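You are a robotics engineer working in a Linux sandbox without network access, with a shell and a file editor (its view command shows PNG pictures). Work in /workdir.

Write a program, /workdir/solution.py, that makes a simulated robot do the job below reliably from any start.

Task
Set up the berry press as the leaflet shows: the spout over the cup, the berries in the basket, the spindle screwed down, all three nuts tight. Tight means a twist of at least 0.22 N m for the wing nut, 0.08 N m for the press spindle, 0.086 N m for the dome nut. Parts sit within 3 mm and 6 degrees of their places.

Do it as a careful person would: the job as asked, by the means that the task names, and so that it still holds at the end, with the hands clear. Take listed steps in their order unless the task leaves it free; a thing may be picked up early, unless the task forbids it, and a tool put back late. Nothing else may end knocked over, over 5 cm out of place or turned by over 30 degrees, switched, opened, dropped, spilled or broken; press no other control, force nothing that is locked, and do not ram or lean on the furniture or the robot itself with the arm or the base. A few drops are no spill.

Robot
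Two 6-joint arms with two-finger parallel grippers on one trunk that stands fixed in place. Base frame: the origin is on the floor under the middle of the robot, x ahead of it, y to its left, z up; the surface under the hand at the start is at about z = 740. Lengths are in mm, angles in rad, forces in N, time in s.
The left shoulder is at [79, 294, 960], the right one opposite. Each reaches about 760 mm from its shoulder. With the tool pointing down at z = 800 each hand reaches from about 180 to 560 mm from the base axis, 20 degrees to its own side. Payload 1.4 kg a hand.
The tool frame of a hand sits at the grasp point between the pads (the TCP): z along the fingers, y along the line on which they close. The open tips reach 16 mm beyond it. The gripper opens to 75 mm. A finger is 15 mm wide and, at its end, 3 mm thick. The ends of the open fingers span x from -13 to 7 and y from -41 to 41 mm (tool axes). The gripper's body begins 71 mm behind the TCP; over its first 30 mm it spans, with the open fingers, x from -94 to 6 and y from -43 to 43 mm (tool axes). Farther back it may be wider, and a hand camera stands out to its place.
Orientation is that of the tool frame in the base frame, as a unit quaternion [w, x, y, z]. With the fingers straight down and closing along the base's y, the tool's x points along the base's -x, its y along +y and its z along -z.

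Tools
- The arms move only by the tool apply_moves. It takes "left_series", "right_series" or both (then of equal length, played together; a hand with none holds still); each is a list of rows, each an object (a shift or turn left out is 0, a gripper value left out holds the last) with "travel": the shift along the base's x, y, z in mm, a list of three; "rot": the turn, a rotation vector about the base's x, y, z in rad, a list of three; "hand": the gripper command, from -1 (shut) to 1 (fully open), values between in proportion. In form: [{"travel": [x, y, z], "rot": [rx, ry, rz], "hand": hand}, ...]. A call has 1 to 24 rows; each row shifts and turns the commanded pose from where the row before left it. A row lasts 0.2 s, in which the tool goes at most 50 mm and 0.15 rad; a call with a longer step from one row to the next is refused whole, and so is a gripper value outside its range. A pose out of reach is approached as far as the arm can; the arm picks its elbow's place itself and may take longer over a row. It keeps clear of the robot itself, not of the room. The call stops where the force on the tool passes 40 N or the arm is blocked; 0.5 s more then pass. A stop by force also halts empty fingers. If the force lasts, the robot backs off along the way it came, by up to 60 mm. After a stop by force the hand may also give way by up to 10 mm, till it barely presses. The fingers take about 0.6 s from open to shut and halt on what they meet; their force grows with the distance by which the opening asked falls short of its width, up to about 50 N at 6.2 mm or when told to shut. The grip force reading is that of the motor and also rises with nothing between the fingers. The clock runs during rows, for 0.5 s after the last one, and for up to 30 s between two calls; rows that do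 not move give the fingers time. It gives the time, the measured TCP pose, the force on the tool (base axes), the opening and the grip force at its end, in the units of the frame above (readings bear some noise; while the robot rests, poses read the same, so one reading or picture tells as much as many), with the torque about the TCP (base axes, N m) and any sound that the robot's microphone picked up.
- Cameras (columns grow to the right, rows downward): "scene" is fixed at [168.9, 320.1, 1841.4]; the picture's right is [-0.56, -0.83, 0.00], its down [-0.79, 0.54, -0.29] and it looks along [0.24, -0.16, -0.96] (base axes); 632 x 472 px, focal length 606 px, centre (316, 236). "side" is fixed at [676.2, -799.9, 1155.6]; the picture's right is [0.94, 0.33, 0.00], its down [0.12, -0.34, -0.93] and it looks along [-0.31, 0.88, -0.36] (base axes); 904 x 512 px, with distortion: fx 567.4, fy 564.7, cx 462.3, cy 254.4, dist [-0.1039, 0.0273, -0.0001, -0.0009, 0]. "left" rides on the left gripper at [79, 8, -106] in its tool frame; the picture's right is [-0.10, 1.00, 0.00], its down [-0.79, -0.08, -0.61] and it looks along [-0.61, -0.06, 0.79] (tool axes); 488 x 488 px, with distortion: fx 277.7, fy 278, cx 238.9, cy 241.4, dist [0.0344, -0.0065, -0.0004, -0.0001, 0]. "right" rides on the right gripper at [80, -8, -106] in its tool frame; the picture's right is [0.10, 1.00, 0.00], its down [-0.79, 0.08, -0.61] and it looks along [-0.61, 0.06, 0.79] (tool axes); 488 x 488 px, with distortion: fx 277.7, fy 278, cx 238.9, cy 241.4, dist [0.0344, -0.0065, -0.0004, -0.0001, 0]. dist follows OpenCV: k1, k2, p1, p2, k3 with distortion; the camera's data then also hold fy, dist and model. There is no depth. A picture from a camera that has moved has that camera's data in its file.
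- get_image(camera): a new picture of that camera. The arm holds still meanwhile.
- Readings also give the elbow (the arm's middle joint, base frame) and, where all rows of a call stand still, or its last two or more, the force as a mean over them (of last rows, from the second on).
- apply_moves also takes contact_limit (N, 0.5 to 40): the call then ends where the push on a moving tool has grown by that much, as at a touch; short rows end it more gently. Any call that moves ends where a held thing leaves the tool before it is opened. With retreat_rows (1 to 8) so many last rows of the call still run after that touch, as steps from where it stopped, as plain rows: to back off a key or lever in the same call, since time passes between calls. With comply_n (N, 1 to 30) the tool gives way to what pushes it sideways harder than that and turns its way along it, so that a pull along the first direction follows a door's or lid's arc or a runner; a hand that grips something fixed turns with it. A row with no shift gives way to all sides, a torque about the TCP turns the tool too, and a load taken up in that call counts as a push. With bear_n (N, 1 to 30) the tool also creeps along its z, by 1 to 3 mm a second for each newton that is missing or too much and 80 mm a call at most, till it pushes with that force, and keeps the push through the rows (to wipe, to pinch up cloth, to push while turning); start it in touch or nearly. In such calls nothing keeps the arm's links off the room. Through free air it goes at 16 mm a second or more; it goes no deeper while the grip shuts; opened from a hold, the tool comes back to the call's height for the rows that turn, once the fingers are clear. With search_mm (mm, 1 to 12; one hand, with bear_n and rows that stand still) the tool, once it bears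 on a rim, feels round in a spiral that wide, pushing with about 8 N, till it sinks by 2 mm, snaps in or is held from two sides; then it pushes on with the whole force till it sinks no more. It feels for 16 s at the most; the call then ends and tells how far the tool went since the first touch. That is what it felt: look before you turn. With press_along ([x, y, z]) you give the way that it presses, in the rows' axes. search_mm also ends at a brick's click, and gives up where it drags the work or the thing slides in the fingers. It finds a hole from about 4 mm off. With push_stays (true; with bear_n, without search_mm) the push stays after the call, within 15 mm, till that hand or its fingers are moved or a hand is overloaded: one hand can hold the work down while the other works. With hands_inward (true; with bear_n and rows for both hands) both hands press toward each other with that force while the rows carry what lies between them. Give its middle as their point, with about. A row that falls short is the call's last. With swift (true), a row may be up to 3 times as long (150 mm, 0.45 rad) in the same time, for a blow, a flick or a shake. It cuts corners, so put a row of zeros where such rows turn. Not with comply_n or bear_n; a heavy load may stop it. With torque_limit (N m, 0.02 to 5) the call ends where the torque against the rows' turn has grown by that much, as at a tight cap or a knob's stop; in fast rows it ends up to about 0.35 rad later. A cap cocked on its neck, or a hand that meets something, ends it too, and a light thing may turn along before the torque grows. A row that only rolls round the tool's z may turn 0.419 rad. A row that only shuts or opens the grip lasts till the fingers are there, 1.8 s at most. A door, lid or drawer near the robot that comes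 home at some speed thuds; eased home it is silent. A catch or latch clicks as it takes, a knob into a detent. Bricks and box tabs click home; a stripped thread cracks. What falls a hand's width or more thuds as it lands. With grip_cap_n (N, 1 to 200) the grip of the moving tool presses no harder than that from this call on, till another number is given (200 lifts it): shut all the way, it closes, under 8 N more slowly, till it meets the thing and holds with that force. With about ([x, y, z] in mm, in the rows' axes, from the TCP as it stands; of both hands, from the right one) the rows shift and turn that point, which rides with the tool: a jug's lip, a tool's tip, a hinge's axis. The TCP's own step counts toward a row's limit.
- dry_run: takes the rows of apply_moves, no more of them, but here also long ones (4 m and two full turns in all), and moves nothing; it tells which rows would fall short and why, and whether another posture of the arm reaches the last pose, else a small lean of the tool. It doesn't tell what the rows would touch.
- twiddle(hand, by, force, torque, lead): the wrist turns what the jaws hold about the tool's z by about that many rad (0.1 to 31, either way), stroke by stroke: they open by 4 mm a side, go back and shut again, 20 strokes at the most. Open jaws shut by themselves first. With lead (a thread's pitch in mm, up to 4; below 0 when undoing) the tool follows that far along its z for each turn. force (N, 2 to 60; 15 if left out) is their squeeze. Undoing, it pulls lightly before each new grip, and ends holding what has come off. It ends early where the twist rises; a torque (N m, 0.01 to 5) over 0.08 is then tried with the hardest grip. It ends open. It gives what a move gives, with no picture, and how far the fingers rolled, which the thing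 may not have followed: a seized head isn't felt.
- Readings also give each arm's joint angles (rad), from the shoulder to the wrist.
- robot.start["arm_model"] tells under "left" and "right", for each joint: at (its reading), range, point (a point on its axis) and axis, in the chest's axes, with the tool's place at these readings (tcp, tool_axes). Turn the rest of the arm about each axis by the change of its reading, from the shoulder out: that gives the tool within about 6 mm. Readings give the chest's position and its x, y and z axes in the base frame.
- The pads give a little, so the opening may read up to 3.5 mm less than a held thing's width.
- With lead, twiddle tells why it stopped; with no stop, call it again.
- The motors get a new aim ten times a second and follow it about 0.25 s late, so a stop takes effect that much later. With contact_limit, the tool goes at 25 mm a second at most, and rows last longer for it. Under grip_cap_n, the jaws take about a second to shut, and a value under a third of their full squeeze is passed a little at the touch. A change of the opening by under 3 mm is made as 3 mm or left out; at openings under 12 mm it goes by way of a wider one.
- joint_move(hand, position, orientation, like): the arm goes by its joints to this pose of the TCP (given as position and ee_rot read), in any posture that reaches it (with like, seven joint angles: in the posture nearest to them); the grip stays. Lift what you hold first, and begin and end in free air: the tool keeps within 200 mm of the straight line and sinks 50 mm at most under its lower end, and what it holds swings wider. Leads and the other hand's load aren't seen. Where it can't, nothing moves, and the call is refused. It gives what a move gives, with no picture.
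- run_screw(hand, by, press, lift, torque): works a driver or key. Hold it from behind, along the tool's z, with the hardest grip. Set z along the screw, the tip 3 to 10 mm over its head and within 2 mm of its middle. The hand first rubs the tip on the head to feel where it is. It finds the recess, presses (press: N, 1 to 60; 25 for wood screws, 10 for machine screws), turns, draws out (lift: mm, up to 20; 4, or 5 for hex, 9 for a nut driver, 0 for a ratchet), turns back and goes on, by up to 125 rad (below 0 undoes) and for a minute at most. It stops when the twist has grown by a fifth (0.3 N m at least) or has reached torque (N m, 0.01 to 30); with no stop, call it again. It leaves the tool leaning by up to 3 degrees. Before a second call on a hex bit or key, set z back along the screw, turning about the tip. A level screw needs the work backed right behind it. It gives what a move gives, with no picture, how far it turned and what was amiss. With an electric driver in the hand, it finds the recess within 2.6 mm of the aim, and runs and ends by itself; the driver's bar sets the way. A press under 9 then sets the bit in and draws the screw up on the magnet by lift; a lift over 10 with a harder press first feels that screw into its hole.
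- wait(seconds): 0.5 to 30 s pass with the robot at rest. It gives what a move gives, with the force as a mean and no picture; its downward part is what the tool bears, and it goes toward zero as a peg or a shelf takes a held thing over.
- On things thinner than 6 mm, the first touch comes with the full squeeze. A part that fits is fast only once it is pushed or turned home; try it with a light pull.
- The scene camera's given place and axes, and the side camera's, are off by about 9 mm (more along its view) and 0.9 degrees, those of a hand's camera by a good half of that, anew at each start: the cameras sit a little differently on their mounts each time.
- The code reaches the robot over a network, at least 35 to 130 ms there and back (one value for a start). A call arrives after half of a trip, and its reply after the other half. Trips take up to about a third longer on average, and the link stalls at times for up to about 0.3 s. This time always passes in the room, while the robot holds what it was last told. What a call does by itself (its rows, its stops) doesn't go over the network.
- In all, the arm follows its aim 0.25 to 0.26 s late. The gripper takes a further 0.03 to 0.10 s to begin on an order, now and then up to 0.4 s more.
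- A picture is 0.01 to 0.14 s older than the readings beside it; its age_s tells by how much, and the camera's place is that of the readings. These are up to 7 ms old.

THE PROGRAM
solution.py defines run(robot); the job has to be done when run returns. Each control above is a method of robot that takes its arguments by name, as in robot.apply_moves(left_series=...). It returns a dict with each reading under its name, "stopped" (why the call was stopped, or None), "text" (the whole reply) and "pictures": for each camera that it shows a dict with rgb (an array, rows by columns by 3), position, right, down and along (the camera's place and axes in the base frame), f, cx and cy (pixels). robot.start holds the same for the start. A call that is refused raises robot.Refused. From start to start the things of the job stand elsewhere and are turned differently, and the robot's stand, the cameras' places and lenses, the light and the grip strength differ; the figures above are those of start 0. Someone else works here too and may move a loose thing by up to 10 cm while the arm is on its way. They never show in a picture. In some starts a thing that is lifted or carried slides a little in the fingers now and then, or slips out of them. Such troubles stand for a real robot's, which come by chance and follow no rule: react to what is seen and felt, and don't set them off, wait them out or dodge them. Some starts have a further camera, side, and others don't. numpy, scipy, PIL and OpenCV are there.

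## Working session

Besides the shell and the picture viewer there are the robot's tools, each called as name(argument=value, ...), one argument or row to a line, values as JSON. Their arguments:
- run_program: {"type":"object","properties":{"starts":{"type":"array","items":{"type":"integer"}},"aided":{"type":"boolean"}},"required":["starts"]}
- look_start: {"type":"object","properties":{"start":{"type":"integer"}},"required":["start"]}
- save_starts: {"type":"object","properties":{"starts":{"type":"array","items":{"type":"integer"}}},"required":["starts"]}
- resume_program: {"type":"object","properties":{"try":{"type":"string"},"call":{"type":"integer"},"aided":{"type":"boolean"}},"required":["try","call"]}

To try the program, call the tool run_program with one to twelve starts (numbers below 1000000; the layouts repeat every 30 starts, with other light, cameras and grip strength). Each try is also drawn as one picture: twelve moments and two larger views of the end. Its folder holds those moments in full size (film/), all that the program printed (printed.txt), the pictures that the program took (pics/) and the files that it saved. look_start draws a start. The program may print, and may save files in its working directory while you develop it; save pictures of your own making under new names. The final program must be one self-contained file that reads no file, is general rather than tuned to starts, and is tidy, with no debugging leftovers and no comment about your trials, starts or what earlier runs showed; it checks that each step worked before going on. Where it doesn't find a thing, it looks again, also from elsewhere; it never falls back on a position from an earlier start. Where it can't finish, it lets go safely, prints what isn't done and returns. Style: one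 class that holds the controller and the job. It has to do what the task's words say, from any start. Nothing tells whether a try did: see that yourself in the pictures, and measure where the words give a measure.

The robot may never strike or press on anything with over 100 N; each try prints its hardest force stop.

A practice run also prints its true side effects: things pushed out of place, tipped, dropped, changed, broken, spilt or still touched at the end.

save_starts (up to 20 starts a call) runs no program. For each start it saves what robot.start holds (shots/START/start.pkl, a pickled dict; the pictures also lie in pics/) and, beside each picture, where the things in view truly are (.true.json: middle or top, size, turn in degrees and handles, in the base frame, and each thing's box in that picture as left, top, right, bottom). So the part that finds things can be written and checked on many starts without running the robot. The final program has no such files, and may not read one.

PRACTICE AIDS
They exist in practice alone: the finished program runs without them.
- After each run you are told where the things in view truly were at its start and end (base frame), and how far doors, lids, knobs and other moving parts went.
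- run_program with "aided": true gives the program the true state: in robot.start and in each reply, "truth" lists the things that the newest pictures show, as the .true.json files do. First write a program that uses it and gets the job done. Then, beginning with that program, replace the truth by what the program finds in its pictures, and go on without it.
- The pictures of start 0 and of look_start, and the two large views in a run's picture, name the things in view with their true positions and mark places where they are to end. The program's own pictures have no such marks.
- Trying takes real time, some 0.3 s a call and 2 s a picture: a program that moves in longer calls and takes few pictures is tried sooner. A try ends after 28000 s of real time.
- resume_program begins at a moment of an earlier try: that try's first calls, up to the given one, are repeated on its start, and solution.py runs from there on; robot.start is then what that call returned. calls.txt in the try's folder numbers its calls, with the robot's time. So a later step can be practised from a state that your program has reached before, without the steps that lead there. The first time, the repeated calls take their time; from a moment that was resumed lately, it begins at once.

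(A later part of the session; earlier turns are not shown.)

```bash
cd /workdir && cat src/p4_arm.py src/p5_control.py
```

```text
# ---------------------------------------------------------------- an arm

JOINT_LOW = np.array([-2.58, -1.53, 0.38, -1.535, 0.4, -2.059])
JOINT_HIGH = np.array([3.01, 2.05, 2.9, 1.535, 2.74, 2.059])
BENT = 0.63  # With the elbow straighter than this, the arm is hard to control.
WRIST_TO_TCP = np.array([-44.0, 0.0, -166.3])
UPPER_ARM, FOREARM = 264.0, np.array([245.0, 0.0, 60.0])
STIFFNESS = np.array([80.0, 80.0, 80.0, 10.0, 10.0, 10.0]) * 1000
FRICTION = np.array([4.2, 6.5, 7.5, 6.8, 7, 6.2]) / 1000
PLAY = np.array([0.1, 0.1, 0.15, 0.2, 0.2, 0.2]) * DEG
ERROR_MEAN = np.array([0, 0, 0, 0, 0, 0, 0.6, 0, 0, 0]) * DEG
ERROR_SPREAD = np.array([1.5, 1.0, 1.0, 1.8, 2.5, 3.0, 0.4, 0.4, 0.4, 0.3]) * DEG
BODY = np.array([(-44, 0, -125, 37), (-44, 0, -166, 38), (50, 0, -118, 10), (20, 0, -122, 10),
                 *[(x, y, z, 10) for x, z in ((87, -114), (72, -119)) for y in (-12, 12)],
                 *[(x, y, -86, 15) for x in (-80, -56, -32, -8) for y in (-29, 0, 29)]], float)
FINGER_BALLS = np.array([(x, r - 0.3, z, r)
                         for z, r in ((13, 2.4), (7, 2.7), (0, 3.2), (-8, 4), (-17, 5), (-28, 7.5), (-42, 10.5), (-60, 13))
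                         for x in np.linspace(7 - r, 1.4 * r - 3.5 - 0.95 * (14.5 - z), 2 if z > 10 else 4)]
                        + [(-52, 9, -47, 9), *[(x, y, z, 8) for x, z in ((-1, -61), (-72, -58), (-87, -61)) for y in (8, 22)]])


def hand_balls(gap):
    """Balls (x, y, z, r) in the tool frame that cover the gripper, its camera and its fingers."""
    finger = FINGER_BALLS + (0, gap / 2, 0, 0)
    return np.vstack([BODY, finger, finger * (1, -1, 1, 1)])


def moved_balls(T, balls):
    return np.column_stack([apply(T, balls[:, :3]), balls[:, 3]])


class Arm:
    """What is known of one arm: its kinematics, the errors of its readings, its camera and its load.

    A "reading" is a set of joint angles as the motors count them; a pose is where the tool truly is.
    """

    def __init__(self, name, slot):
        self.name, self.slot = name, slot
        s = self.side = 1 if name == "left" else -1
        self.base = np.array([60.0, 300.0 * s, 960.0])
        axes = [(-0.0975 * s, 0.9952, 0), (-0.7869, -0.0771 * s, -0.6123), (-0.6094, -0.0597 * s, 0.7906)]
        self.mount = pose(rot_nearest(np.transpose(axes)), (79.6, 7.9 * s, -106.5))
        self.errors = ERROR_MEAN.copy()
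        self.views = self.lookouts()
        self.q = self.command = self.picture = None
        self.bias = pose()
        self.gap, self.calls, self.tried = 75.0, 0, []
        self.load = self.load_pose = self.load_guess = self.grip = None

    def chain(self, q):
        """The tool's pose by the readings, and balls that cover the arm."""
        R = rot_z(-self.side * q[0])
        shoulder = self.base + 20 * R[:, 0]
        elbow = shoulder + R @ rot_y(q[1])[:, 2] * UPPER_ARM
        wrist = elbow + R @ rot_y(q[1] + q[2] - PI / 2) @ FOREARM
        R = R @ rot_y(q[1] + q[2] + q[3] - PI)
        knuckle = wrist - 74 * R[:, 2]
        centres = [*np.linspace(shoulder, elbow, 6)[2:], *np.linspace(elbow, wrist, 6)[1:], knuckle + 45 * R[:, 0]]
        R = R @ rot_x(self.side * (q[4] - PI / 2)) @ rot_z(self.side * q[5])
        return pose(R @ DOWN, knuckle + R @ WRIST_TO_TCP), np.column_stack([centres, np.full(10, 42.0)])

    def forward(self, q):
        return self.chain(q)[0]

    def inverse(self, T):
        """The readings for one or many tool poses. Out of reach, the elbow's lies beyond its limit."""
        R = T[..., :3, :3] * (-1, 1, -1)
        x, y, z = np.moveaxis(T[..., :3, 3] - R @ WRIST_TO_TCP - self.base, -1, 0)
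        heading = np.arctan2(y, x)
        c, s = np.cos(heading)[..., None], np.sin(heading)[..., None]
        ahead, aside = c * R[..., 0, :] + s * R[..., 1, :], c * R[..., 1, :] - s * R[..., 0, :]
        pitch = np.arctan2(ahead[..., 2], R[..., 2, 2])
        swing, roll = np.arcsin(np.clip(-aside[..., 2], -1, 1)), np.arctan2(aside[..., 0], aside[..., 1])
        r, z, length = np.hypot(x, y) - 20 + 74 * np.sin(pitch), z + 74 * np.cos(pitch), norm(FOREARM)
        bend = np.arccos(np.clip((r * r + z * z - UPPER_ARM ** 2 - length ** 2) / (2 * UPPER_ARM * length), -1, 1))
        q2 = np.arctan2(r, z) - np.arctan2(length * np.sin(bend), UPPER_ARM + length * np.cos(bend))
        q3 = bend + np.arctan2(FOREARM[2], FOREARM[0])
        side = self.side
        return np.stack([-side * heading, q2, q3, pitch - q2 - q3 + PI, PI / 2 + side * swing, side * roll], -1)

    @staticmethod
    def levers(q):
        """How much gravity bends each of the four middle joints."""
        elbow, hand = np.sin(q[..., 1] + q[..., 2] - 0.24), np.sin(q[..., 1] + q[..., 2] + q[..., 3])
        return np.stack([0.65 * np.sin(q[..., 1]) + 0.45 * elbow + 0.15 * hand, elbow + 0.35 * hand, hand,
                         np.cos(q[..., 4])], -1)

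    def friction(self, q):
        """How far each moving joint trails its command."""
        return FRICTION + (0, 0.008 * abs(self.levers(q)[0]), 0, 0, 0, 0)

    def error(self, q):
        """True minus read joint angles: fixed offsets, and sag."""
        error = np.zeros_like(q) + self.errors[:6]
        error[..., 1:5] += self.errors[6:] * self.levers(q)
        return error

    def tool(self, q=None):
        q = self.q if q is None else q
        return self.forward(q + self.error(q))

    def solve(self, T):
        """The readings at which the tool truly has the pose T."""
        q = self.inverse(T)
        return q - self.error(q - self.error(q))

    def slack(self, T):
        """How far the joint nearest to its limit is from it, with the tool at T. A straight elbow counts double."""
        q = self.solve(T)
        slack = np.minimum((q - JOINT_LOW) * (1, 1, 0.5, 1, 1, 1), JOINT_HIGH - q).min(-1)
        return np.where(self.inverse(T)[..., 2] < 0.3, -1, slack)

    def wariness(self, tools):
        """A cost for each of the tool's poses that grows with its likeness to holds that came to nothing."""
        cost = 0
        for T in self.tried:
            cost += 3 * np.exp(-(((tools - T)[..., :3, :] / (0.5, 0.5, 0.5, 50)) ** 2).sum((-1, -2)))
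        return cost

    def lookouts(self):
        """A coarse grid of the tool's poses from which its camera may look at the table."""
        poses = np.array([pose(aim((bearing + turn) * DEG, lean * DEG), self.base + rot_z(bearing * DEG) @ (reach, 0, z))
                          for bearing in np.arange(-60, 91, 15) * self.side for reach in range(190, 560, 60) for z in (-120, -50, 25, 90)
                          for lean in (-25, -10, 5, 20, 35) for turn in (-40, 0, 40)])
        return poses[(self.slack(poses) > 0.15) & (self.solve(poses)[:, 1] > -0.6)]

    def view(self, tool):
        """The camera's newest picture, as if taken with the tool at this pose."""
        view = View(self.picture, tool @ self.mount)
        view.blockers.append((finger_solids(self.gap, 1.2) + [RAIL], tool))
        return view

    def bearing(self, p):
        return np.arctan2(p[1] - self.base[1], p[0] - self.base[0])

    def distance(self, p):
        return np.hypot(p[0] - self.base[0], p[1] - self.base[1])

    def jacobian(self, q, point=None):
        """Shift and turn, for each joint, of the tool or of a point that rides with it."""
        T = self.forward(q)
        J = np.stack([offset(self.forward(q + 1e-5 * e), T) * 1e5 for e in np.eye(6)], 1)
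        if point is not None:
            J[:3] += np.cross(J[3:].T, point - T[:3, 3]).T
        return J

    def push(self, q, force):
        """How far the commands have to lead the joints for the tool to push with this force and bear its load."""
        torques = self.jacobian(q)[:3].T @ force if np.any(force) else 0
        if self.load:
            torques += self.jacobian(q, apply(self.forward(q) @ self.load_pose, self.load.centre))[2] * self.load.weight
        return torques / STIFFNESS


# ---------------------------------------------------------------- the job

RELAY_COST = 9
CATCH = 0.5
FOUND, SURE = 1.5, 3.5
SPOUT = 0.17
TRIES = 8
POOR_SIGHT, FAIR_SIGHT, GOOD_SIGHT = 60, 78, 115
AWKWARD = 8
SHORT, STUCK = "out of reach", "the arm was blocked;"
SEARCH = [(0, 0), (0, 0), (2.5, 0), (-2.5, 0), (0, 2), (0, -2), (0, 0), (5, 0), (-5, 0), *product((2.5, -2.5), (2.2, -2.2))]

# A part's way in one hand: the tool's pose on it at the start, then the poses of part and tool at the end.
Leg = namedtuple("Leg", "cost arm grip grasp place tool last")
# A straight pull on the post at this x of the frame, and the spots through which the frame goes.
Pull = namedtuple("Pull", "arm post heading length spots")


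class Trouble(Exception):
    """A step did not go as it should."""


class BerryPress:
    def __init__(self, robot):
        self.robot = robot
        self.left, self.right = self.arms = Arm("left", slice(0, 10)), Arm("right", slice(10, 20))
        names = ["frame", "holder", "leaflet", *STEPS]
        self.parts = {name: Part(name, slice(20 + 3 * i, 23 + 3 * i)) for i, name in enumerate(names)}
        self.frame = self.parts["frame"]
        self.covariance = np.diag(np.concatenate([ERROR_SPREAD, ERROR_SPREAD, np.ones(3 * len(names))]) ** 2)
        self.table = flat(*find_table(View(robot.start["pictures"]["scene"])))
        self.area = self.reply = None
        self.read(robot.start)
        for arm in self.arms:
            arm.command = arm.forward(arm.q)

    # ------------------------------------------------------------ controls

    def read(self, reply):
        self.reply = reply
        for arm in self.arms:
            w, *v = unit(np.array(reply[arm.name + "_ee_rot"], float))
            R = rot_exp(2 * np.arctan2(norm(v), w) * unit(np.array(v)))
            arm.q = arm.inverse(pose(R, reply[arm.name + "_position"]))
            arm.gap = reply[arm.name + "_finger_gap"]
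        return reply

    def force(self, arm):
        return np.array(self.reply[arm.name + "_contact_force"], float)

    def twist(self, arm):
        return self.reply[arm.name + "_moment"][2]

    def send(self, arm, commands, gaps=None, **options):
        """Commands a series of readings, a row for each. Returns why it stopped, if it did."""
        rows, last = [], arm.command
        for i, q in enumerate(commands):
            T = arm.forward(np.clip(q, JOINT_LOW, JOINT_HIGH))
            step = offset(T, last)
            n = int(max(norm(step[:3]) / 49, norm(step[3:]) / (0.44 if options.get("swift") else 0.148))) + 1
            row = {"travel": (step[:3] / n).tolist(), "rot": (step[3:] / n).tolist()}
            if gaps is not None and gaps[i] is not None:
                row["hand"] = float(np.clip(gaps[i] / 37.5 - 1, -1, 1))
            rows += [row] * n
            last = T
        for i in range(0, len(rows), 24):
            arm.calls += 1
            reply = self.read(self.robot.apply_moves(**{arm.name + "_series": rows[i:i + 24]}, **options))
            if reply["stopped"] or SHORT in reply["text"]:
                arm.command = arm.forward(arm.q)
                if not reply["stopped"]:
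                    dbg("   SHORT", [line for line in reply["text"].split("\n") if SHORT in line])
                    self.resync(arm)
                return reply["stopped"] or SHORT
        arm.command = last
        return None

    def resync(self, arm):
        """The robot's commanded pose creeps from call to call; this sets it to what it is meant to be."""
        v = rot_log(arm.command[:3, :3])
        turn = [float(np.cos(norm(v) / 2)), *(np.sin(norm(v) / 2) * unit(v)).tolist()]
        try:
            self.read(self.robot.joint_move(hand=arm.name, position=arm.command[:3, 3].tolist(), orientation=turn,
                                            like=np.insert(arm.inverse(arm.command), 2, 0).tolist()))
            arm.calls = 0
        except self.robot.Refused:
            pass

    def commands(self, arm, path, force=0):
        """The commands that lead the joints through these readings against friction and the load's weight."""
        commands, ways, path = [], np.zeros(6), np.array([arm.q, *path])
        for i, q in enumerate(path[1:]):
            ahead = path[i + 1:] - path[i]
            far = np.abs(ahead) > 0.003
            ways = np.where(far.any(0), np.sign(ahead[far.argmax(0), range(6)]), ways)
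            commands.append(q + ways * arm.friction(q) + arm.push(q, force))
        return commands

    def follow(self, arm, path, gap=None, force=0, **options):
        """Leads the joints through a series of readings. Friction may hold them up once; any other stop is trouble."""
        for again in (False, True):
            stopped = self.send(arm, self.commands(arm, path, force), [gap] * len(path), **options)
            if not stopped:
                return
            if again or STUCK not in stopped:
                raise Trouble("the %s arm was stopped: %s" % (arm.name, stopped))
            self.resync(arm)
            path = path[norm(np.array(path) - arm.q, axis=1).argmin():]

    @staticmethod
    def straight(arm, start, end, pace):
        """Readings along a straight line, about pace mm apart and closer toward the end."""
        step = offset(end, start)
        n = int(max(norm(step[:3]) / pace, norm(step[3:]) / 0.12)) + 1
        shares = [*np.arange(1, n) / n, 1 - 0.45 / n, 1 - 0.15 / n, 1] if norm(step[:3]) > 5 * n else np.arange(1, n + 1) / n
        return [arm.solve(nudged(start, step * share)) for share in shares]

    def slide(self, arm, T, pace=15.0, **options):
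        self.follow(arm, self.straight(arm, arm.tool(), T, pace), **options)

    def rise(self, arm, height):
        """Lifts the tool straight up by this much, or as far as the arm reaches with ease."""
        poses = np.array([shifted(arm.tool(), h * UP) for h in np.arange(height, 0, -4.0)])
        within = poses[arm.slack(poses) > np.clip(arm.slack(arm.tool()) - 0.06, -0.02, 0.05)] if len(poses) else poses
        if len(within):
            self.slide(arm, within[0])

    def land(self, arm, T, lead=(), tolerance=2.0):
        """Follows the readings in lead, then comes down on the pose T; again if it ends too high or aside."""
        target = T
        for _ in range(3):
            self.follow(arm, [*lead, *(arm.solve(shifted(target, h * UP)) for h in (8, 4, 1.5, 0))])
            miss = offset(T, arm.tool())[:3]
            dbg("   land", miss)
            if np.abs(miss).max() < tolerance:
                break
            target, lead = shifted(target, 0.6 * miss), [arm.solve(shifted(T, 9 * UP))]
        return miss

    def fingers(self, arm, gap, squeeze=200):
        if self.send(arm, [arm.q, arm.q], [None, gap], grip_cap_n=squeeze):
            self.send(arm, [arm.q], [gap], grip_cap_n=squeeze)

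    # ------------------------------------------------------------ where things are

    def pose_of(self, part):
        for arm in self.arms:
            if arm.load is part:
                return arm.tool() @ arm.load_pose
        if part.seat is not None:
            return self.pose_of(self.frame) @ part.seat
        return None if part.spot is None else flat(*part.spot) @ part.rest

    def standing(self, but=()):
        """The parts with known places that are in no hand."""
        return [part for part in self.parts.values()
                if (part.spot is not None or part.seat is not None) and part not in but]

    def unsettle(self, part, spread, turn):
        """Forgets what is known of a part's spot, but for this much."""
        self.covariance[part.slot] = self.covariance[:, part.slot] = 0
        self.covariance[part.slot, part.slot] = np.diag([spread, spread, turn]) ** 2

    def look(self, arm):
        arm.picture = self.robot.get_image(camera=arm.name)["pictures"][arm.name]
        return arm.view(arm.tool())

    def outlook(self, arm, tool):
        """How much of the frame's edges the hand's camera has in view with the tool at this pose."""
        others = [(part.solids, self.pose_of(part)) for part in self.standing([self.frame])]
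        if arm.load:
            others.append((arm.load.solids, tool @ arm.load_pose))
        return arm.view(tool).samples(self.frame.solids, self.pose_of(self.frame), others)[3].sum()

    def screens(self, view, part, T):
        """The other parts that may hide this one."""
        eye = view.T[:3, 3]
        found = []
        for other in self.standing([part]) + [arm.load for arm in self.arms if arm.load not in (None, part)]:
            place = self.pose_of(other)
            ray, to = T[:3, 3] - eye, place[:3, 3] - eye
            if norm(to - ray * np.clip(to @ ray / (ray @ ray), 0, 1)) < part.size + other.size:
                found.append((other.solids, place))
        return found

    @staticmethod
    def fit_mount(views, nominal, mount):
        """Refines a camera's pose on its hand from (view, fingers) pairs. Returns the share of edges found, and the pose."""
        prior = np.diag(1 / np.array([4, 4, 4, 0.005, 0.005, 0.005]) ** 2)
        for spread in (12, 9, 6, 4, 3, 2, 1.5, 1, 1):
            rows = []
            for view, solids in views:
                view.T, view.blockers = mount, []
                points, pixels, normals, weights = view.samples(solids, pose())
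                distance, clear = view.nearest_edges(pixels, normals, spread)
                G = np.stack([((pixels - view.project(points + 0.01 * e)) * normals).sum(1) * 100 for e in np.eye(3)], 1)
                rows.append(np.column_stack([G, np.cross(points - mount[:3, 3], G), distance, weights * clear]))
            rows = np.vstack(rows)
            J, distance, x = rows[:, :6], rows[:, 6], np.zeros(6)
            for _ in range(4):
                trust = rows[:, 7] / (1 + (2 * (distance - J @ x) / spread) ** 2) ** 1.5 * 1.3 / spread ** 2
                x = np.linalg.solve(J.T * trust @ J + prior, J.T * trust @ distance - prior @ offset(mount, nominal))
            mount = nudged(mount, x)
        return (rows[:, 7] * (np.abs(distance - J @ x) < 0.7)).sum() / rows[:, 7].sum(), mount

    def find_mount(self, arm):
        """Finds where the camera sits on the hand from pictures of the fingers at two openings."""
        views, best = [], (0, arm.mount)
        for gap in (30, 75):
            self.fingers(arm, gap)
            views.append((self.look(arm), finger_solids(gap)))
        for shift in sorted(product((0, -7, 7), repeat=3), key=norm):
            if best[0] < 0.9:
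                best = max(best, self.fit_mount(views, arm.mount, shifted(arm.mount, shift)), key=lambda fit: fit[0])
        dbg("mount", best[0])
        arm.mount = best[1]

    def expect(self, arm, part):
        """How a part's seeming pose depends on what is unknown, and the covariance of that pose."""
        p = self.pose_of(part)[:3, 3]
        J = arm.jacobian(arm.q, p)
        H = np.zeros((6, len(self.covariance)))
        H[:, arm.slot] = -np.hstack([J, J[:, 1:5] * arm.levers(arm.q)])
        H[:, part.slot] = np.transpose([np.eye(6)[0], np.eye(6)[1], [part.spot[1] - p[1], p[0] - part.spot[0], 0, 0, 0, 1]])
        return H, H @ self.covariance @ H.T + J * PLAY ** 2 @ J.T + np.diag([0.3] * 3 + [0.003] * 3) ** 2

    def sight(self, arm, view, part, start=None, hopeless=0.0):
        """Fits a part on the table to a hand's picture, and learns from it about the part and the arm.

        Returns where the part is for this hand, or None where it isn't seen as expected. A frame
        that fits badly, but for more than the hopeless share, puts the arm's calibration in doubt.
        """
        mean = self.pose_of(part)
        H, S = self.expect(arm, part)
        others = self.screens(view, part, mean)
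        if part is self.frame and view.samples(part.solids, mean, others)[3].sum() < POOR_SIGHT:
            dbg("   poor sight")
            return None
        if start is None:
            radius = np.clip(2.5 * np.sqrt(max(S[0, 0], S[1, 1])), 4, 45)
            turn = 0 if part.yaws > 4 else min(2.5 * np.sqrt(S[5, 5]), PI)
            step = min(3 / part.size, 0.2) * (1 + turn)
            poses = [flat(*part.spot + (0, 0, k * step)) @ part.rest for k in np.arange(-(turn // step), turn // step + 1)]
            heights = np.array([-1.5, 0, 1.5]) * np.sqrt(S[2, 2]) if S[2, 2] > 9 else [0]
            found = view.search(part.solids, poses, disc_of_shifts(radius, max(1.0, radius / 22), heights), others)
            start = found[0][1] if found else mean
        spreads = (6, 4, 3, 2, 1.5, 1, 1) if S[3, 3] + S[4, 4] > 0.02 ** 2 and part.size > 60 else (3, 2, 1.5, 1.2, 1, 1)
        T, left, share = view.fit(part.solids, start, mean, S, others, spreads)
        if part is self.frame and hopeless < share < 0.6:
            doubt = np.zeros(len(self.covariance))
            doubt[arm.slot], doubt[part.slot] = ERROR_SPREAD ** 2, (12 ** 2, 12 ** 2, 0.06 ** 2)
            rival = view.hunt(part.solids, T, mean, S + H * doubt @ H.T, others)
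            dbg("   hunt %.2f %.2f" % (share, rival[2]))
            if rival[2] > max(share + 0.06, 0.52):
                dbg("   RECAL", show(offset(rival[0], T)))
                (T, left, share), S = rival, S + H * doubt @ H.T
                self.covariance += np.diag(doubt)
        x = offset(T, mean)
        self.note(view, part, T, others, share, x, x @ inv(S) @ x)
        if share < part.enough * (1 if part is self.frame else 0.8) or x @ inv(S) @ x > 30:
            return None
        gain = self.covariance @ H.T @ inv(S)
        self.covariance -= gain @ (S - left) @ gain.T
        change, before = gain @ x, arm.tool()
        for each in self.arms:
            each.errors += change[each.slot]
        for each in self.parts.values():
            if each.spot is not None:
                each.spot += change[each.slot]
        shift = arm.tool() @ inv(before)
        view.T = shift @ view.T
        view.blockers[-1] = view.blockers[-1][0], arm.tool()
        if part is self.frame:
            arm.bias = shift @ T @ inv(self.pose_of(part))
        return shift @ T

    def pinpoint(self, arm, part):
        """Finds a part near its known place in a new picture. Returns where it is for this hand, or None."""
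        if part.seat is not None:
            return self.look_at_press(arm)[1] @ part.seat
        view, known = self.look(arm), self.pose_of(part)
        others = self.screens(view, part, known)
        odds, T = view.match_near(part, known, others)
        matches = [(odds + 2, T)] + view.match(part, np.append(part.spot[:2], TABLE), 45, others)
        dbg("   pinpoint", [(round(float(odds), 1), part.spot_at(T) - part.spot) for odds, T in matches])
        matches = [(odds + 2 * (abs(part.spot_at(T) - part.spot)[2] < 0.3), T) for odds, T in matches if odds > -1.2]
        if not matches:
            return None
        T = max(matches, key=lambda match: match[0])[1] @ inv(part.rest)
        part.spot = part.spot_at(T @ part.rest)
        self.unsettle(part, 10, 0.15)
        return self.sight(arm, view, part, flat(*part.spot, T[2, 3]) @ part.rest)

    def refit(self, view, part, mean, spread, lean, turn, axes=np.eye(3)):
        """Fits a part that is near the pose mean. Returns its pose, and the share of its edges found."""
        others = self.screens(view, part, mean)
        covariance = np.diag([0, 0, 0, lean, lean, turn]) ** 2.0
        covariance[:3, :3] = axes * np.square(spread) @ axes.T
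        shifts = disc_of_shifts(2.5, 0.25) * spread @ axes.T
        step = 2 / part.size
        poses = [mean @ pose(rot_z(k * step)) for k in np.arange(-(2 * turn // step), 2 * turn // step + 1)]
        found = view.search(part.solids, poses, shifts, others)
        if not found:
            return mean, 0.0
        T, _, share = view.fit(part.solids, found[0][1], mean, covariance, others)
        if part.kind == "pan":
            score, start = max(view.spout_turns(part, T, 0.35, others), key=lambda item: item[0], default=(0, T))
            dbg("   spout %.2f %.1f" % (score, offset(start, T)[5] / DEG))
            if score > SPOUT:
                T, _, share = view.fit(part.solids, start, mean @ inv(T) @ start, covariance, others)
        self.note(view, part, T, others, share, offset(T, mean), 0)
        return T, share

    def note(self, *_):
        pass
```

```bash
cd /workdir && cat src/p6_plan.py src/pb_job.py
```

```text
    # ------------------------------------------------------------ keeping clear

    def clearance(self, balls, but=(), extra=()):
        """How far each ball (x, y, z, r) is from the table, the things on it and the walls that may border it."""
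        points, radii = balls[:, :3], balls[:, 3]
        beyond = np.abs(points) - STAND
        stand = norm(np.maximum(beyond, 0), axis=1) + np.minimum(beyond.max(1), 0)
        x, y, z = apply(inv(self.table), points).T
        gaps = np.minimum(np.min([z, stand, TABLE_HALF[0] - x, TABLE_HALF[1] - y, TABLE_HALF[1] + 110 + y], 0) - radii, 60)
        for part, T in [(part, self.pose_of(part)) for part in self.standing(but)] + list(extra):
            near = norm(points - T[:3, 3], axis=1) - radii < part.size + 40
            if near.any():
                local = apply(inv(T), points[near])
                distances = np.min([solid.distance(local) for solid in part.solids], 0) - 10 * (part.kind == "leaflet")
                gaps[near] = np.minimum(gaps[near], distances - radii[near])
        return gaps

    def room(self, arm, path, gap, but=(), load=True):
        """For each reading of a path, how far the arm, its hand and its load are from anything."""
        hand = hand_balls(gap)
        if arm.load and load:
            cloud = apply(arm.load_pose, arm.load.cloud)
            hand = np.vstack([hand, np.column_stack([cloud, np.ones(len(cloud))])])
        balls = []
        for q in path:
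            T, links = arm.chain(q + arm.error(q))
            balls.append(np.vstack([moved_balls(T, hand), links]))
        return self.clearance(np.vstack(balls), but).reshape(len(path), -1).min(1)

    @staticmethod
    def raised(arm, T, z):
        """Readings with the tool at height z above T, leant out or drawn back as far as it takes."""
        T = shifted(T, (z - T[2, 3]) * UP)
        outward, aside, _ = rot_z(arm.bearing(T[:3, 3])).T
        choices = sorted(((lean, back) for lean in range(0, 50, 3) for back in range(0, 200, 15)),
                         key=lambda c: 3 * c[0] + c[1])
        poses = np.array([shifted(turned(T, T[:3, 3], -aside * lean * DEG), -back * outward) for lean, back in choices])
        slack = arm.slack(poses)
        return arm.solve(poses[np.argmax(np.minimum(slack, 0.15))])

    @staticmethod
    def room_wanted(room, way):
        """The room that a path should have after this much way from an end at which it has this room."""
        return np.minimum(18, min(room, 0.7 * room) - 1 + 0.2 * way)

    def way_up(self, arm, T, gap):
        """The drift to the side, for each mm of height, with which the hand best gets clear of the pose T."""
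        heights, options = np.arange(0, 141, 10), []
        for drift in [0, *(0.45 * rot_z(k * PI / 4)[:, 0] for k in range(8))]:
            path = [arm.solve(T), *(self.raised(arm, shifted(T, h * drift), T[2, 3] + h) for h in heights[1:])]
            room = self.room(arm, path, gap)
            options.append(((room - self.room_wanted(room[0], heights))[1:].min(), drift))
            if options[0][0] > 0:
                break
        return max(options, key=lambda option: option[0])[1]

    def route(self, arm, goal, gap):
        """Corner readings of a way to the pose goal (up, across and down again), and whether it is a narrow one."""
        start = arm.tool()
        hang = 16 if arm.load is None else max(16, *(start[2, 3] - apply(start @ arm.load_pose, arm.load.cloud)[:, 2]))
        low, top = TABLE + 85 + hang, max(start[2, 3], goal[2, 3])
        near = norm(offset(goal, start)[:3]) < 70
        heights = [*np.arange(max(low, top), max(top + 90, TABLE + 250 + hang), 20), *np.arange(low - 15, top, -15)]
        ends, best = [(T, self.way_up(arm, T, gap)) for T in (start, goal)], (-15, None)
        for z in [0] * bool(near) + heights:
            up, down = ([self.raised(arm, shifted(T, min(h - T[2, 3], 140) * drift), h) for h in np.arange(z, T[2, 3] + 8, -30)]
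                        for T, drift in ends)
            corners = np.array([arm.q, *up[::-1], *down, arm.solve(goal)])
            path, way = self.resample(arm, corners, 10, 0.1)
            room = self.room(arm, path, gap)
            spare = (room - np.minimum(self.room_wanted(room[0], way), self.room_wanted(room[-1], way[-1] - way))).min()
            if spare >= 0:
                return corners, False
            best = max(best, (spare, corners), key=lambda item: item[0])
        if best[1] is None:
            raise Trouble("no clear way for the %s arm" % arm.name)
        return best[1], True

    @staticmethod
    def resample(arm, corners, mm, rad, ease=False):
        """Readings along the corners, at most so far apart, and the way in mm to each."""
        points = np.array([arm.forward(q)[:3, 3] for q in corners])
        turns = np.abs(np.diff(corners, axis=0)) * (2.2, 2.2, 2, 1.3, 1.3, 1)
        marks = np.append(0, np.cumsum(np.maximum(norm(np.diff(points, axis=0), axis=1) / mm, turns.max(1) / rad) + 1e-6))
        n = int(marks[-1]) + 1
        ticks = np.arange(n + 1.0)
        if ease:
            ticks = np.unique(np.clip([0.35, *np.arange(1, n - 0.9), n - 0.9, n - 0.4, n - 0.12, n], 0.35, n))
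        ticks *= marks[-1] / n
        return np.stack([np.interp(ticks, marks, joint) for joint in corners.T], 1), ticks * mm

    def travel(self, arm, goal, gap=None):
        """Takes the tool to the pose goal on a clear way, and sets the opening once it is under way."""
        for _ in range(3):
            if self.reply[arm.name + "_joint angles"][3] < JOINT_LOW[2]:
                dbg("   UNLOCK", self.reply[arm.name + "_joint angles"])
                arm.command = arm.forward(self.raised(arm, arm.tool(), arm.tool()[2, 3] + 50))
                self.resync(arm)
            corners, narrow = self.route(arm, goal, max(gap or 0, arm.gap))
            slowly = narrow or corners[:, 2].min() < BENT
            path = list(self.resample(arm, corners, *((18, 0.15) if slowly else (42, 0.3)), ease=True)[0])
            gaps = [None if i < min(2, len(path) - 1) else gap for i in range(len(path))]
            stopped = self.send(arm, self.commands(arm, path), gaps, swift=True)
            if stopped and stopped != SHORT:
                reached = norm(np.array(path) - arm.q, axis=1).argmin()
                self.resync(arm)
                self.send(arm, self.commands(arm, path[max(reached - 2, 0):reached][::-1]))
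                raise Trouble("the %s arm was stopped: %s" % (arm.name, stopped))
            there = norm(offset(arm.tool(), goal) * (1, 1, 1, 200, 200, 200)) < 22
            if not there:
                dbg("   fell short", show(offset(arm.tool(), goal)), arm.q)
                arm.command = arm.forward(arm.q)
            if arm.calls > 5 or not there:
                self.resync(arm)
            if there:
                return
        raise Trouble("the %s arm fell short" % arm.name)

    def home(self, arm):
        """Where a hand waits: high, drawn in, and as far to its side as the walls allow."""
        for heading in np.arange(50, 0, -12) * DEG * arm.side:
            T = pose(aim(heading, 5 * DEG), arm.base + rot_z(heading) @ (215, 0, 35))
            if self.room(arm, [arm.solve(T)], 75).min() > 35:
                break
        return T

    def park(self, arm):
        if norm(offset(arm.tool(), self.home(arm))[:3]) > 30:
            self.travel(arm, self.home(arm))

    def make_way(self, arm):
        """Parks the other arm."""
        self.park(self.right if arm is self.left else self.left)

    # ------------------------------------------------------------ choosing holds

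    @staticmethod
    def hold_costs(arm, grip, poses, rise):
        """The cost of each hold (grasp, turn) on a part at these poses; infinite where it is out of reach."""
        tools = np.asarray(poses)[..., None, None, :, :] @ grip.grasps
        both = np.array([tools, shifted(tools, rise * UP)])
        slack, q = arm.slack(both).min(0), arm.solve(both)
        lowest = (tools[..., 2, :3] @ BODY[:, :3].T + tools[..., 2, 3:] - BODY[:, 3]).min(-1)
        lean = np.arctan2(-tools[..., 2, 0], -tools[..., 2, 2])
        able = (slack > 0.03) & (np.abs(tools[..., 2, 1]) < 0.15) & (lowest > TABLE + 1.5) & (np.abs(lean) < 72 * DEG)
        cost = ((lean / DEG - 8) / 30) ** 2 + (np.maximum(lean / DEG - 59, 0) / 2.5) ** 2
        cost += 0.15 / np.maximum(slack, 0.03) + 0.1 * q[0, ..., 5] ** 2 + 50 * np.maximum(BENT - q[..., 2].min(0), 0)
        return np.where(able, cost + grip.strains[:, None] + arm.wariness(tools), np.inf)

    def clear_hold(self, arm, part, T, grasps, costs, rise, gap):
        """The cheapest of the grasps that touches nothing else, as (cost, tool pose), or None."""
        best = None
        for turn in np.argsort(costs):
            if not np.isfinite(costs[turn]) or best and costs[turn] > best[0]:
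                break
            tool = T @ grasps[turn]
            balls = np.vstack([moved_balls(tool, hand_balls(gap)), arm.chain(arm.inverse(tool))[1]])
            balls = np.vstack([balls + (0, 0, z, 0) for z in np.linspace(0, rise, int(rise / 25) + 2)])
            high = balls[:, 2] - balls[:, 3] > tool[2, 3] - 4
            gaps = self.clearance(balls, [part])
            if gaps.min() > -1.5 and gaps[high].min() > 3:
                option = costs[turn] + 12 / min(gaps[high].min(), 24), tool
                best = option if best is None or option[0] < best[0] else best
        return best

    def clear_holds(self, arm, part, grip, poses, rise, gap, turn=0):
        """For each grasp its least cost at any of the poses, and the (part's pose, tool's pose) of that.

        The arm has to be able to give the part this turn, too.
        """
        costs = self.hold_costs(arm, grip, poses, rise)
        if turn:
            costs = np.maximum(costs, self.hold_costs(arm, grip, poses @ pose(rot_z(turn)), rise))
        least, holds = np.full(len(grip.grasps), np.inf), {}
        for k, grasps in enumerate(grip.grasps):
            for i in np.argsort(costs[:, k].min(1)):
                if costs[i, k].min() < least[k]:
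                    option = self.clear_hold(arm, part, poses[i], grasps, costs[i, k], rise, gap)
                    if option and option[0] < least[k]:
                        least[k], holds[k] = option[0], (poses[i], option[1])
        return least, holds

    def take_cost(self, part):
        """The least cost at which any hand gets at a part as it lies; infinite if none does."""
        return min((self.clear_holds(arm, part, grip, [self.pose_of(part)], part.lift(grip), grip.open)[0].min()
                    for grip in part.grips for arm in self.arms), default=np.inf)

    def free_spots(self, part, keep_out=()):
        """Poses at which a part may be put down on the table, and a cost for each."""
        grid = np.array([(x, y) for x in range(200, 640, 30) for y in range(-480, 481, 30)], float)
        taken = [other.footprint(self.pose_of(other)) for other in self.standing([part])] + list(keep_out)
        here, poses, costs = self.pose_of(part)[:2, 3], [], []
        for yaw in np.arange(0, 2 * PI / part.yaws - 1e-6, 30 * DEG):
            rim = part.footprint(pose(rot_z(yaw)) @ part.rest)
            points = grid[:, None] + np.vstack([rim, rim.mean(0)])
            free = np.min([outside(outline, points).min(1) for outline in taken], 0)
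            for i in np.flatnonzero((free > 18) & (outside(self.area, points).max(1) < -5)):
                poses.append(flat(*grid[i], yaw) @ part.rest)
                costs.append(60 / min(free[i], 70) + norm(grid[i] - here) / 400)
        some = np.argsort(costs)[::len(costs) * part.grip.grasps[..., 0, 0].size // 150000 + 1]
        return np.array(poses)[some], np.array(costs)[some]

    def plan_carry(self, part, ends, keep_out=()):
        """The first leg of the cheapest way to an end, by way of the table where need be.

        ends gives for each arm the cost and the hold of each grasp at the end of the way.
        """
        here = self.pose_of(part)

        def takes_with(grip):
            return {arm: self.clear_holds(arm, part, grip, [here], part.lift(grip), grip.open) for arm in self.arms}

        def spot_costs_with(grip):
            return np.array([self.hold_costs(arm, grip, spots, part.lift(grip)) for arm in self.arms])

        takes = takes_with(part.grip)
        handy = min(least.min() for least, _ in takes.values()) < AWKWARD
        legs = [Leg(takes[arm][0][k] + ends[arm][0][k], arm, part.grip, inv(here) @ takes[arm][1][k][1], *ends[arm][1][k], True)
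                for arm in self.arms for k in takes[arm][1] if k in ends[arm][1]]
        if min([leg.cost for leg in legs], default=np.inf) > RELAY_COST:
            spots, spot_costs = self.free_spots(part, keep_out)
            costs = spot_costs_with(part.grip)
            onward = np.array([ends[arm][0] for arm in self.arms])[:, None]
            for _ in range(3):
                rest = (costs.min(3) + onward).min((0, 2)) + spot_costs + RELAY_COST
                onward = np.minimum(onward, (costs.min(3) + rest[:, None]).min(1, keepdims=True))
            for grip in part.grips:
                if grip is not part.grip:
                    if handy and legs:
                        break
                    takes, costs = takes_with(grip), spot_costs_with(grip)
                totals = np.array([takes[arm][0] for arm in self.arms])[:, None] + costs.min(3) + rest[:, None]
                totals += 2 * (grip is not part.grip)
                for i, spot, k in zip(*np.unravel_index(np.argsort(totals, None)[:150], totals.shape)):
                    arm = self.arms[i]
                    option = np.isfinite(totals[i, spot, k]) and self.clear_hold(
                        arm, part, spots[spot], grip.grasps[k], costs[i, spot, k], part.lift(grip), grip.open)
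                    if option:
                        legs.append(Leg(totals[i, spot, k], arm, grip, inv(here) @ takes[arm][1][k][1], spots[spot], option[1], False))
                        break
        if not legs:
            raise Trouble("no hand can carry the " + part.name)
        return min(legs, key=lambda leg: leg.cost)

    # ------------------------------------------------------------ the steps

    def arrange(self, part):
        """Moves the frame if a part's step needs it. The yoke covers the posts, so its step is the last chance."""
        last = part.name == "yoke"
        for each in self.standing() if last else [part]:
            if each.grips and each.seat is None and self.take_cost(each) > AWKWARD:
                self.move_frame(partial(self.crowding, each))
        if last or min(costs.min() for costs, _ in self.end_holds(part).values()) > 3.4:
            self.move_frame(self.overreach)

    def insert(self, part):
        """Brings a part to its place in the frame, and leaves it there; one with a thread has then taken on it."""
        if "yoke" in self.parts:
            self.arrange(part)
        arm, yaw = self.fetch(part)
        self.work_in(arm, self.room_to_catch(arm, yaw) if part.kind in THREADS else yaw)
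        self.leave(arm, part.step.release if part.kind in THREADS else 0)
        return arm

    def leave(self, arm, height):
        """Lets go of the load, which is to stay this high over its seat."""
        part = arm.load
        yaw = yaw_of(inv(self.pose_of(self.frame)) @ self.pose_of(part))
        part.seat, part.caught = self.seat_for(part) @ pose(rot_z(yaw), height * UP), part.kind in THREADS
        self.let_go(arm, 14 if part.caught else 9, 40)

    def recover(self, part):
        """Looks for what is lost; for the part of this step first on its seat, if it was last near that."""
        if part.trust < FOUND and part.spot is not None and self.frame.trust >= FOUND:
            seat = self.seat_for(part) @ pose(p=part.step.release * UP * (part.kind in THREADS))
            if norm(part.spot[:2] - (self.pose_of(self.frame) @ seat)[:2, 3]) < 25:
                part.spot, part.seat = None, seat
        if part.seat is not None and (part.caught or part.trust < FOUND):
            try:
                self.inspect(part)
            except Trouble as trouble:
                print("Trouble:", trouble)
        lost = [each for each in self.parts.values() if each.trust < FOUND and each.seat is None and each.name != "leaflet"]
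        if lost:
            self.find_again(lost)

    def mount(self, part):
        """Does the leaflet's step for one part, and checks it."""
        for thing in (self.frame, part):
            if thing.trust < FOUND:
                raise Trouble("the %s is not found" % thing.name)
        if part.kind in THREADS:
            if not part.caught:
                self.insert(part)
            self.screw_down(part)
        elif part.seat is None or not self.sits_right(part):
            if not self.sits_right(part, self.insert(part)):
                raise Trouble("the %s does not sit right" % part.name)
        part.seat[2, 3] = self.seat_for(part)[2, 3]
        if part.name == "yoke":
            self.frame.solids = self.frame.solids + yoke_solids(SHOULDER)
            del self.parts["yoke"]

    def free_hand(self, arm):
        """After trouble, gets a hand clear of the work, and puts down what it still holds."""
        arm.command = arm.forward(arm.q)
        self.resync(arm)
        part = arm.load
        if part:
            self.fingers(arm, 0, arm.grip.squeeze)
            if arm.gap < 0.35 * arm.grip.width:
                self.lose(part)
        if not arm.load:
            self.fingers(arm, min(arm.gap + 16, 75))
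            return self.rise(arm, 30)
        miss = (inv(self.pose_of(self.frame) @ self.seat_for(part)) @ self.pose_of(part))[:3, 3]
        if norm(miss[:2]) < 15 and miss[2] < part.step.entry + 5:
            if self.stays_put(arm):
                return self.leave(arm, miss[2])
            self.rise(arm, part.step.entry + 10 - miss[2])
        self.set_down(arm)

    def persist(self, step, *parts):
        """Tries a step again after trouble, with the hands freed and whatever is lost sought anew."""
        for arm in self.arms:
            arm.tried = []
        for attempt in range(TRIES):
            try:
                if attempt:
                    for arm in self.arms:
                        self.free_hand(arm)
                    for part in parts:
                        self.recover(part)
                return step(*parts)
            except (Trouble, self.robot.Refused) as trouble:
                print("Trouble:", trouble)
        raise Trouble("%d tries failed" % TRIES)

    def withdraw(self):
        """Leaves both hands empty and clear of the work."""
        for arm in self.arms:
            if arm.load:
                self.free_hand(arm)
        for arm in self.arms:
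            self.park(arm)

    def work(self):
        to_do = list(STEPS)
        try:
            self.persist(self.survey)
            while to_do:
                self.persist(self.mount, self.parts[to_do[0]])
                dbg("DONE", to_do[0], self)
                del to_do[0]
            print("The press is set up.")
        except Trouble as trouble:
            print("Not done: %s (%s)." % (", ".join(to_do), trouble))
        try:
            self.persist(self.withdraw)
        except Trouble:
            print("The hands could not be withdrawn.")


def run(robot):
    BerryPress(robot).work()
```

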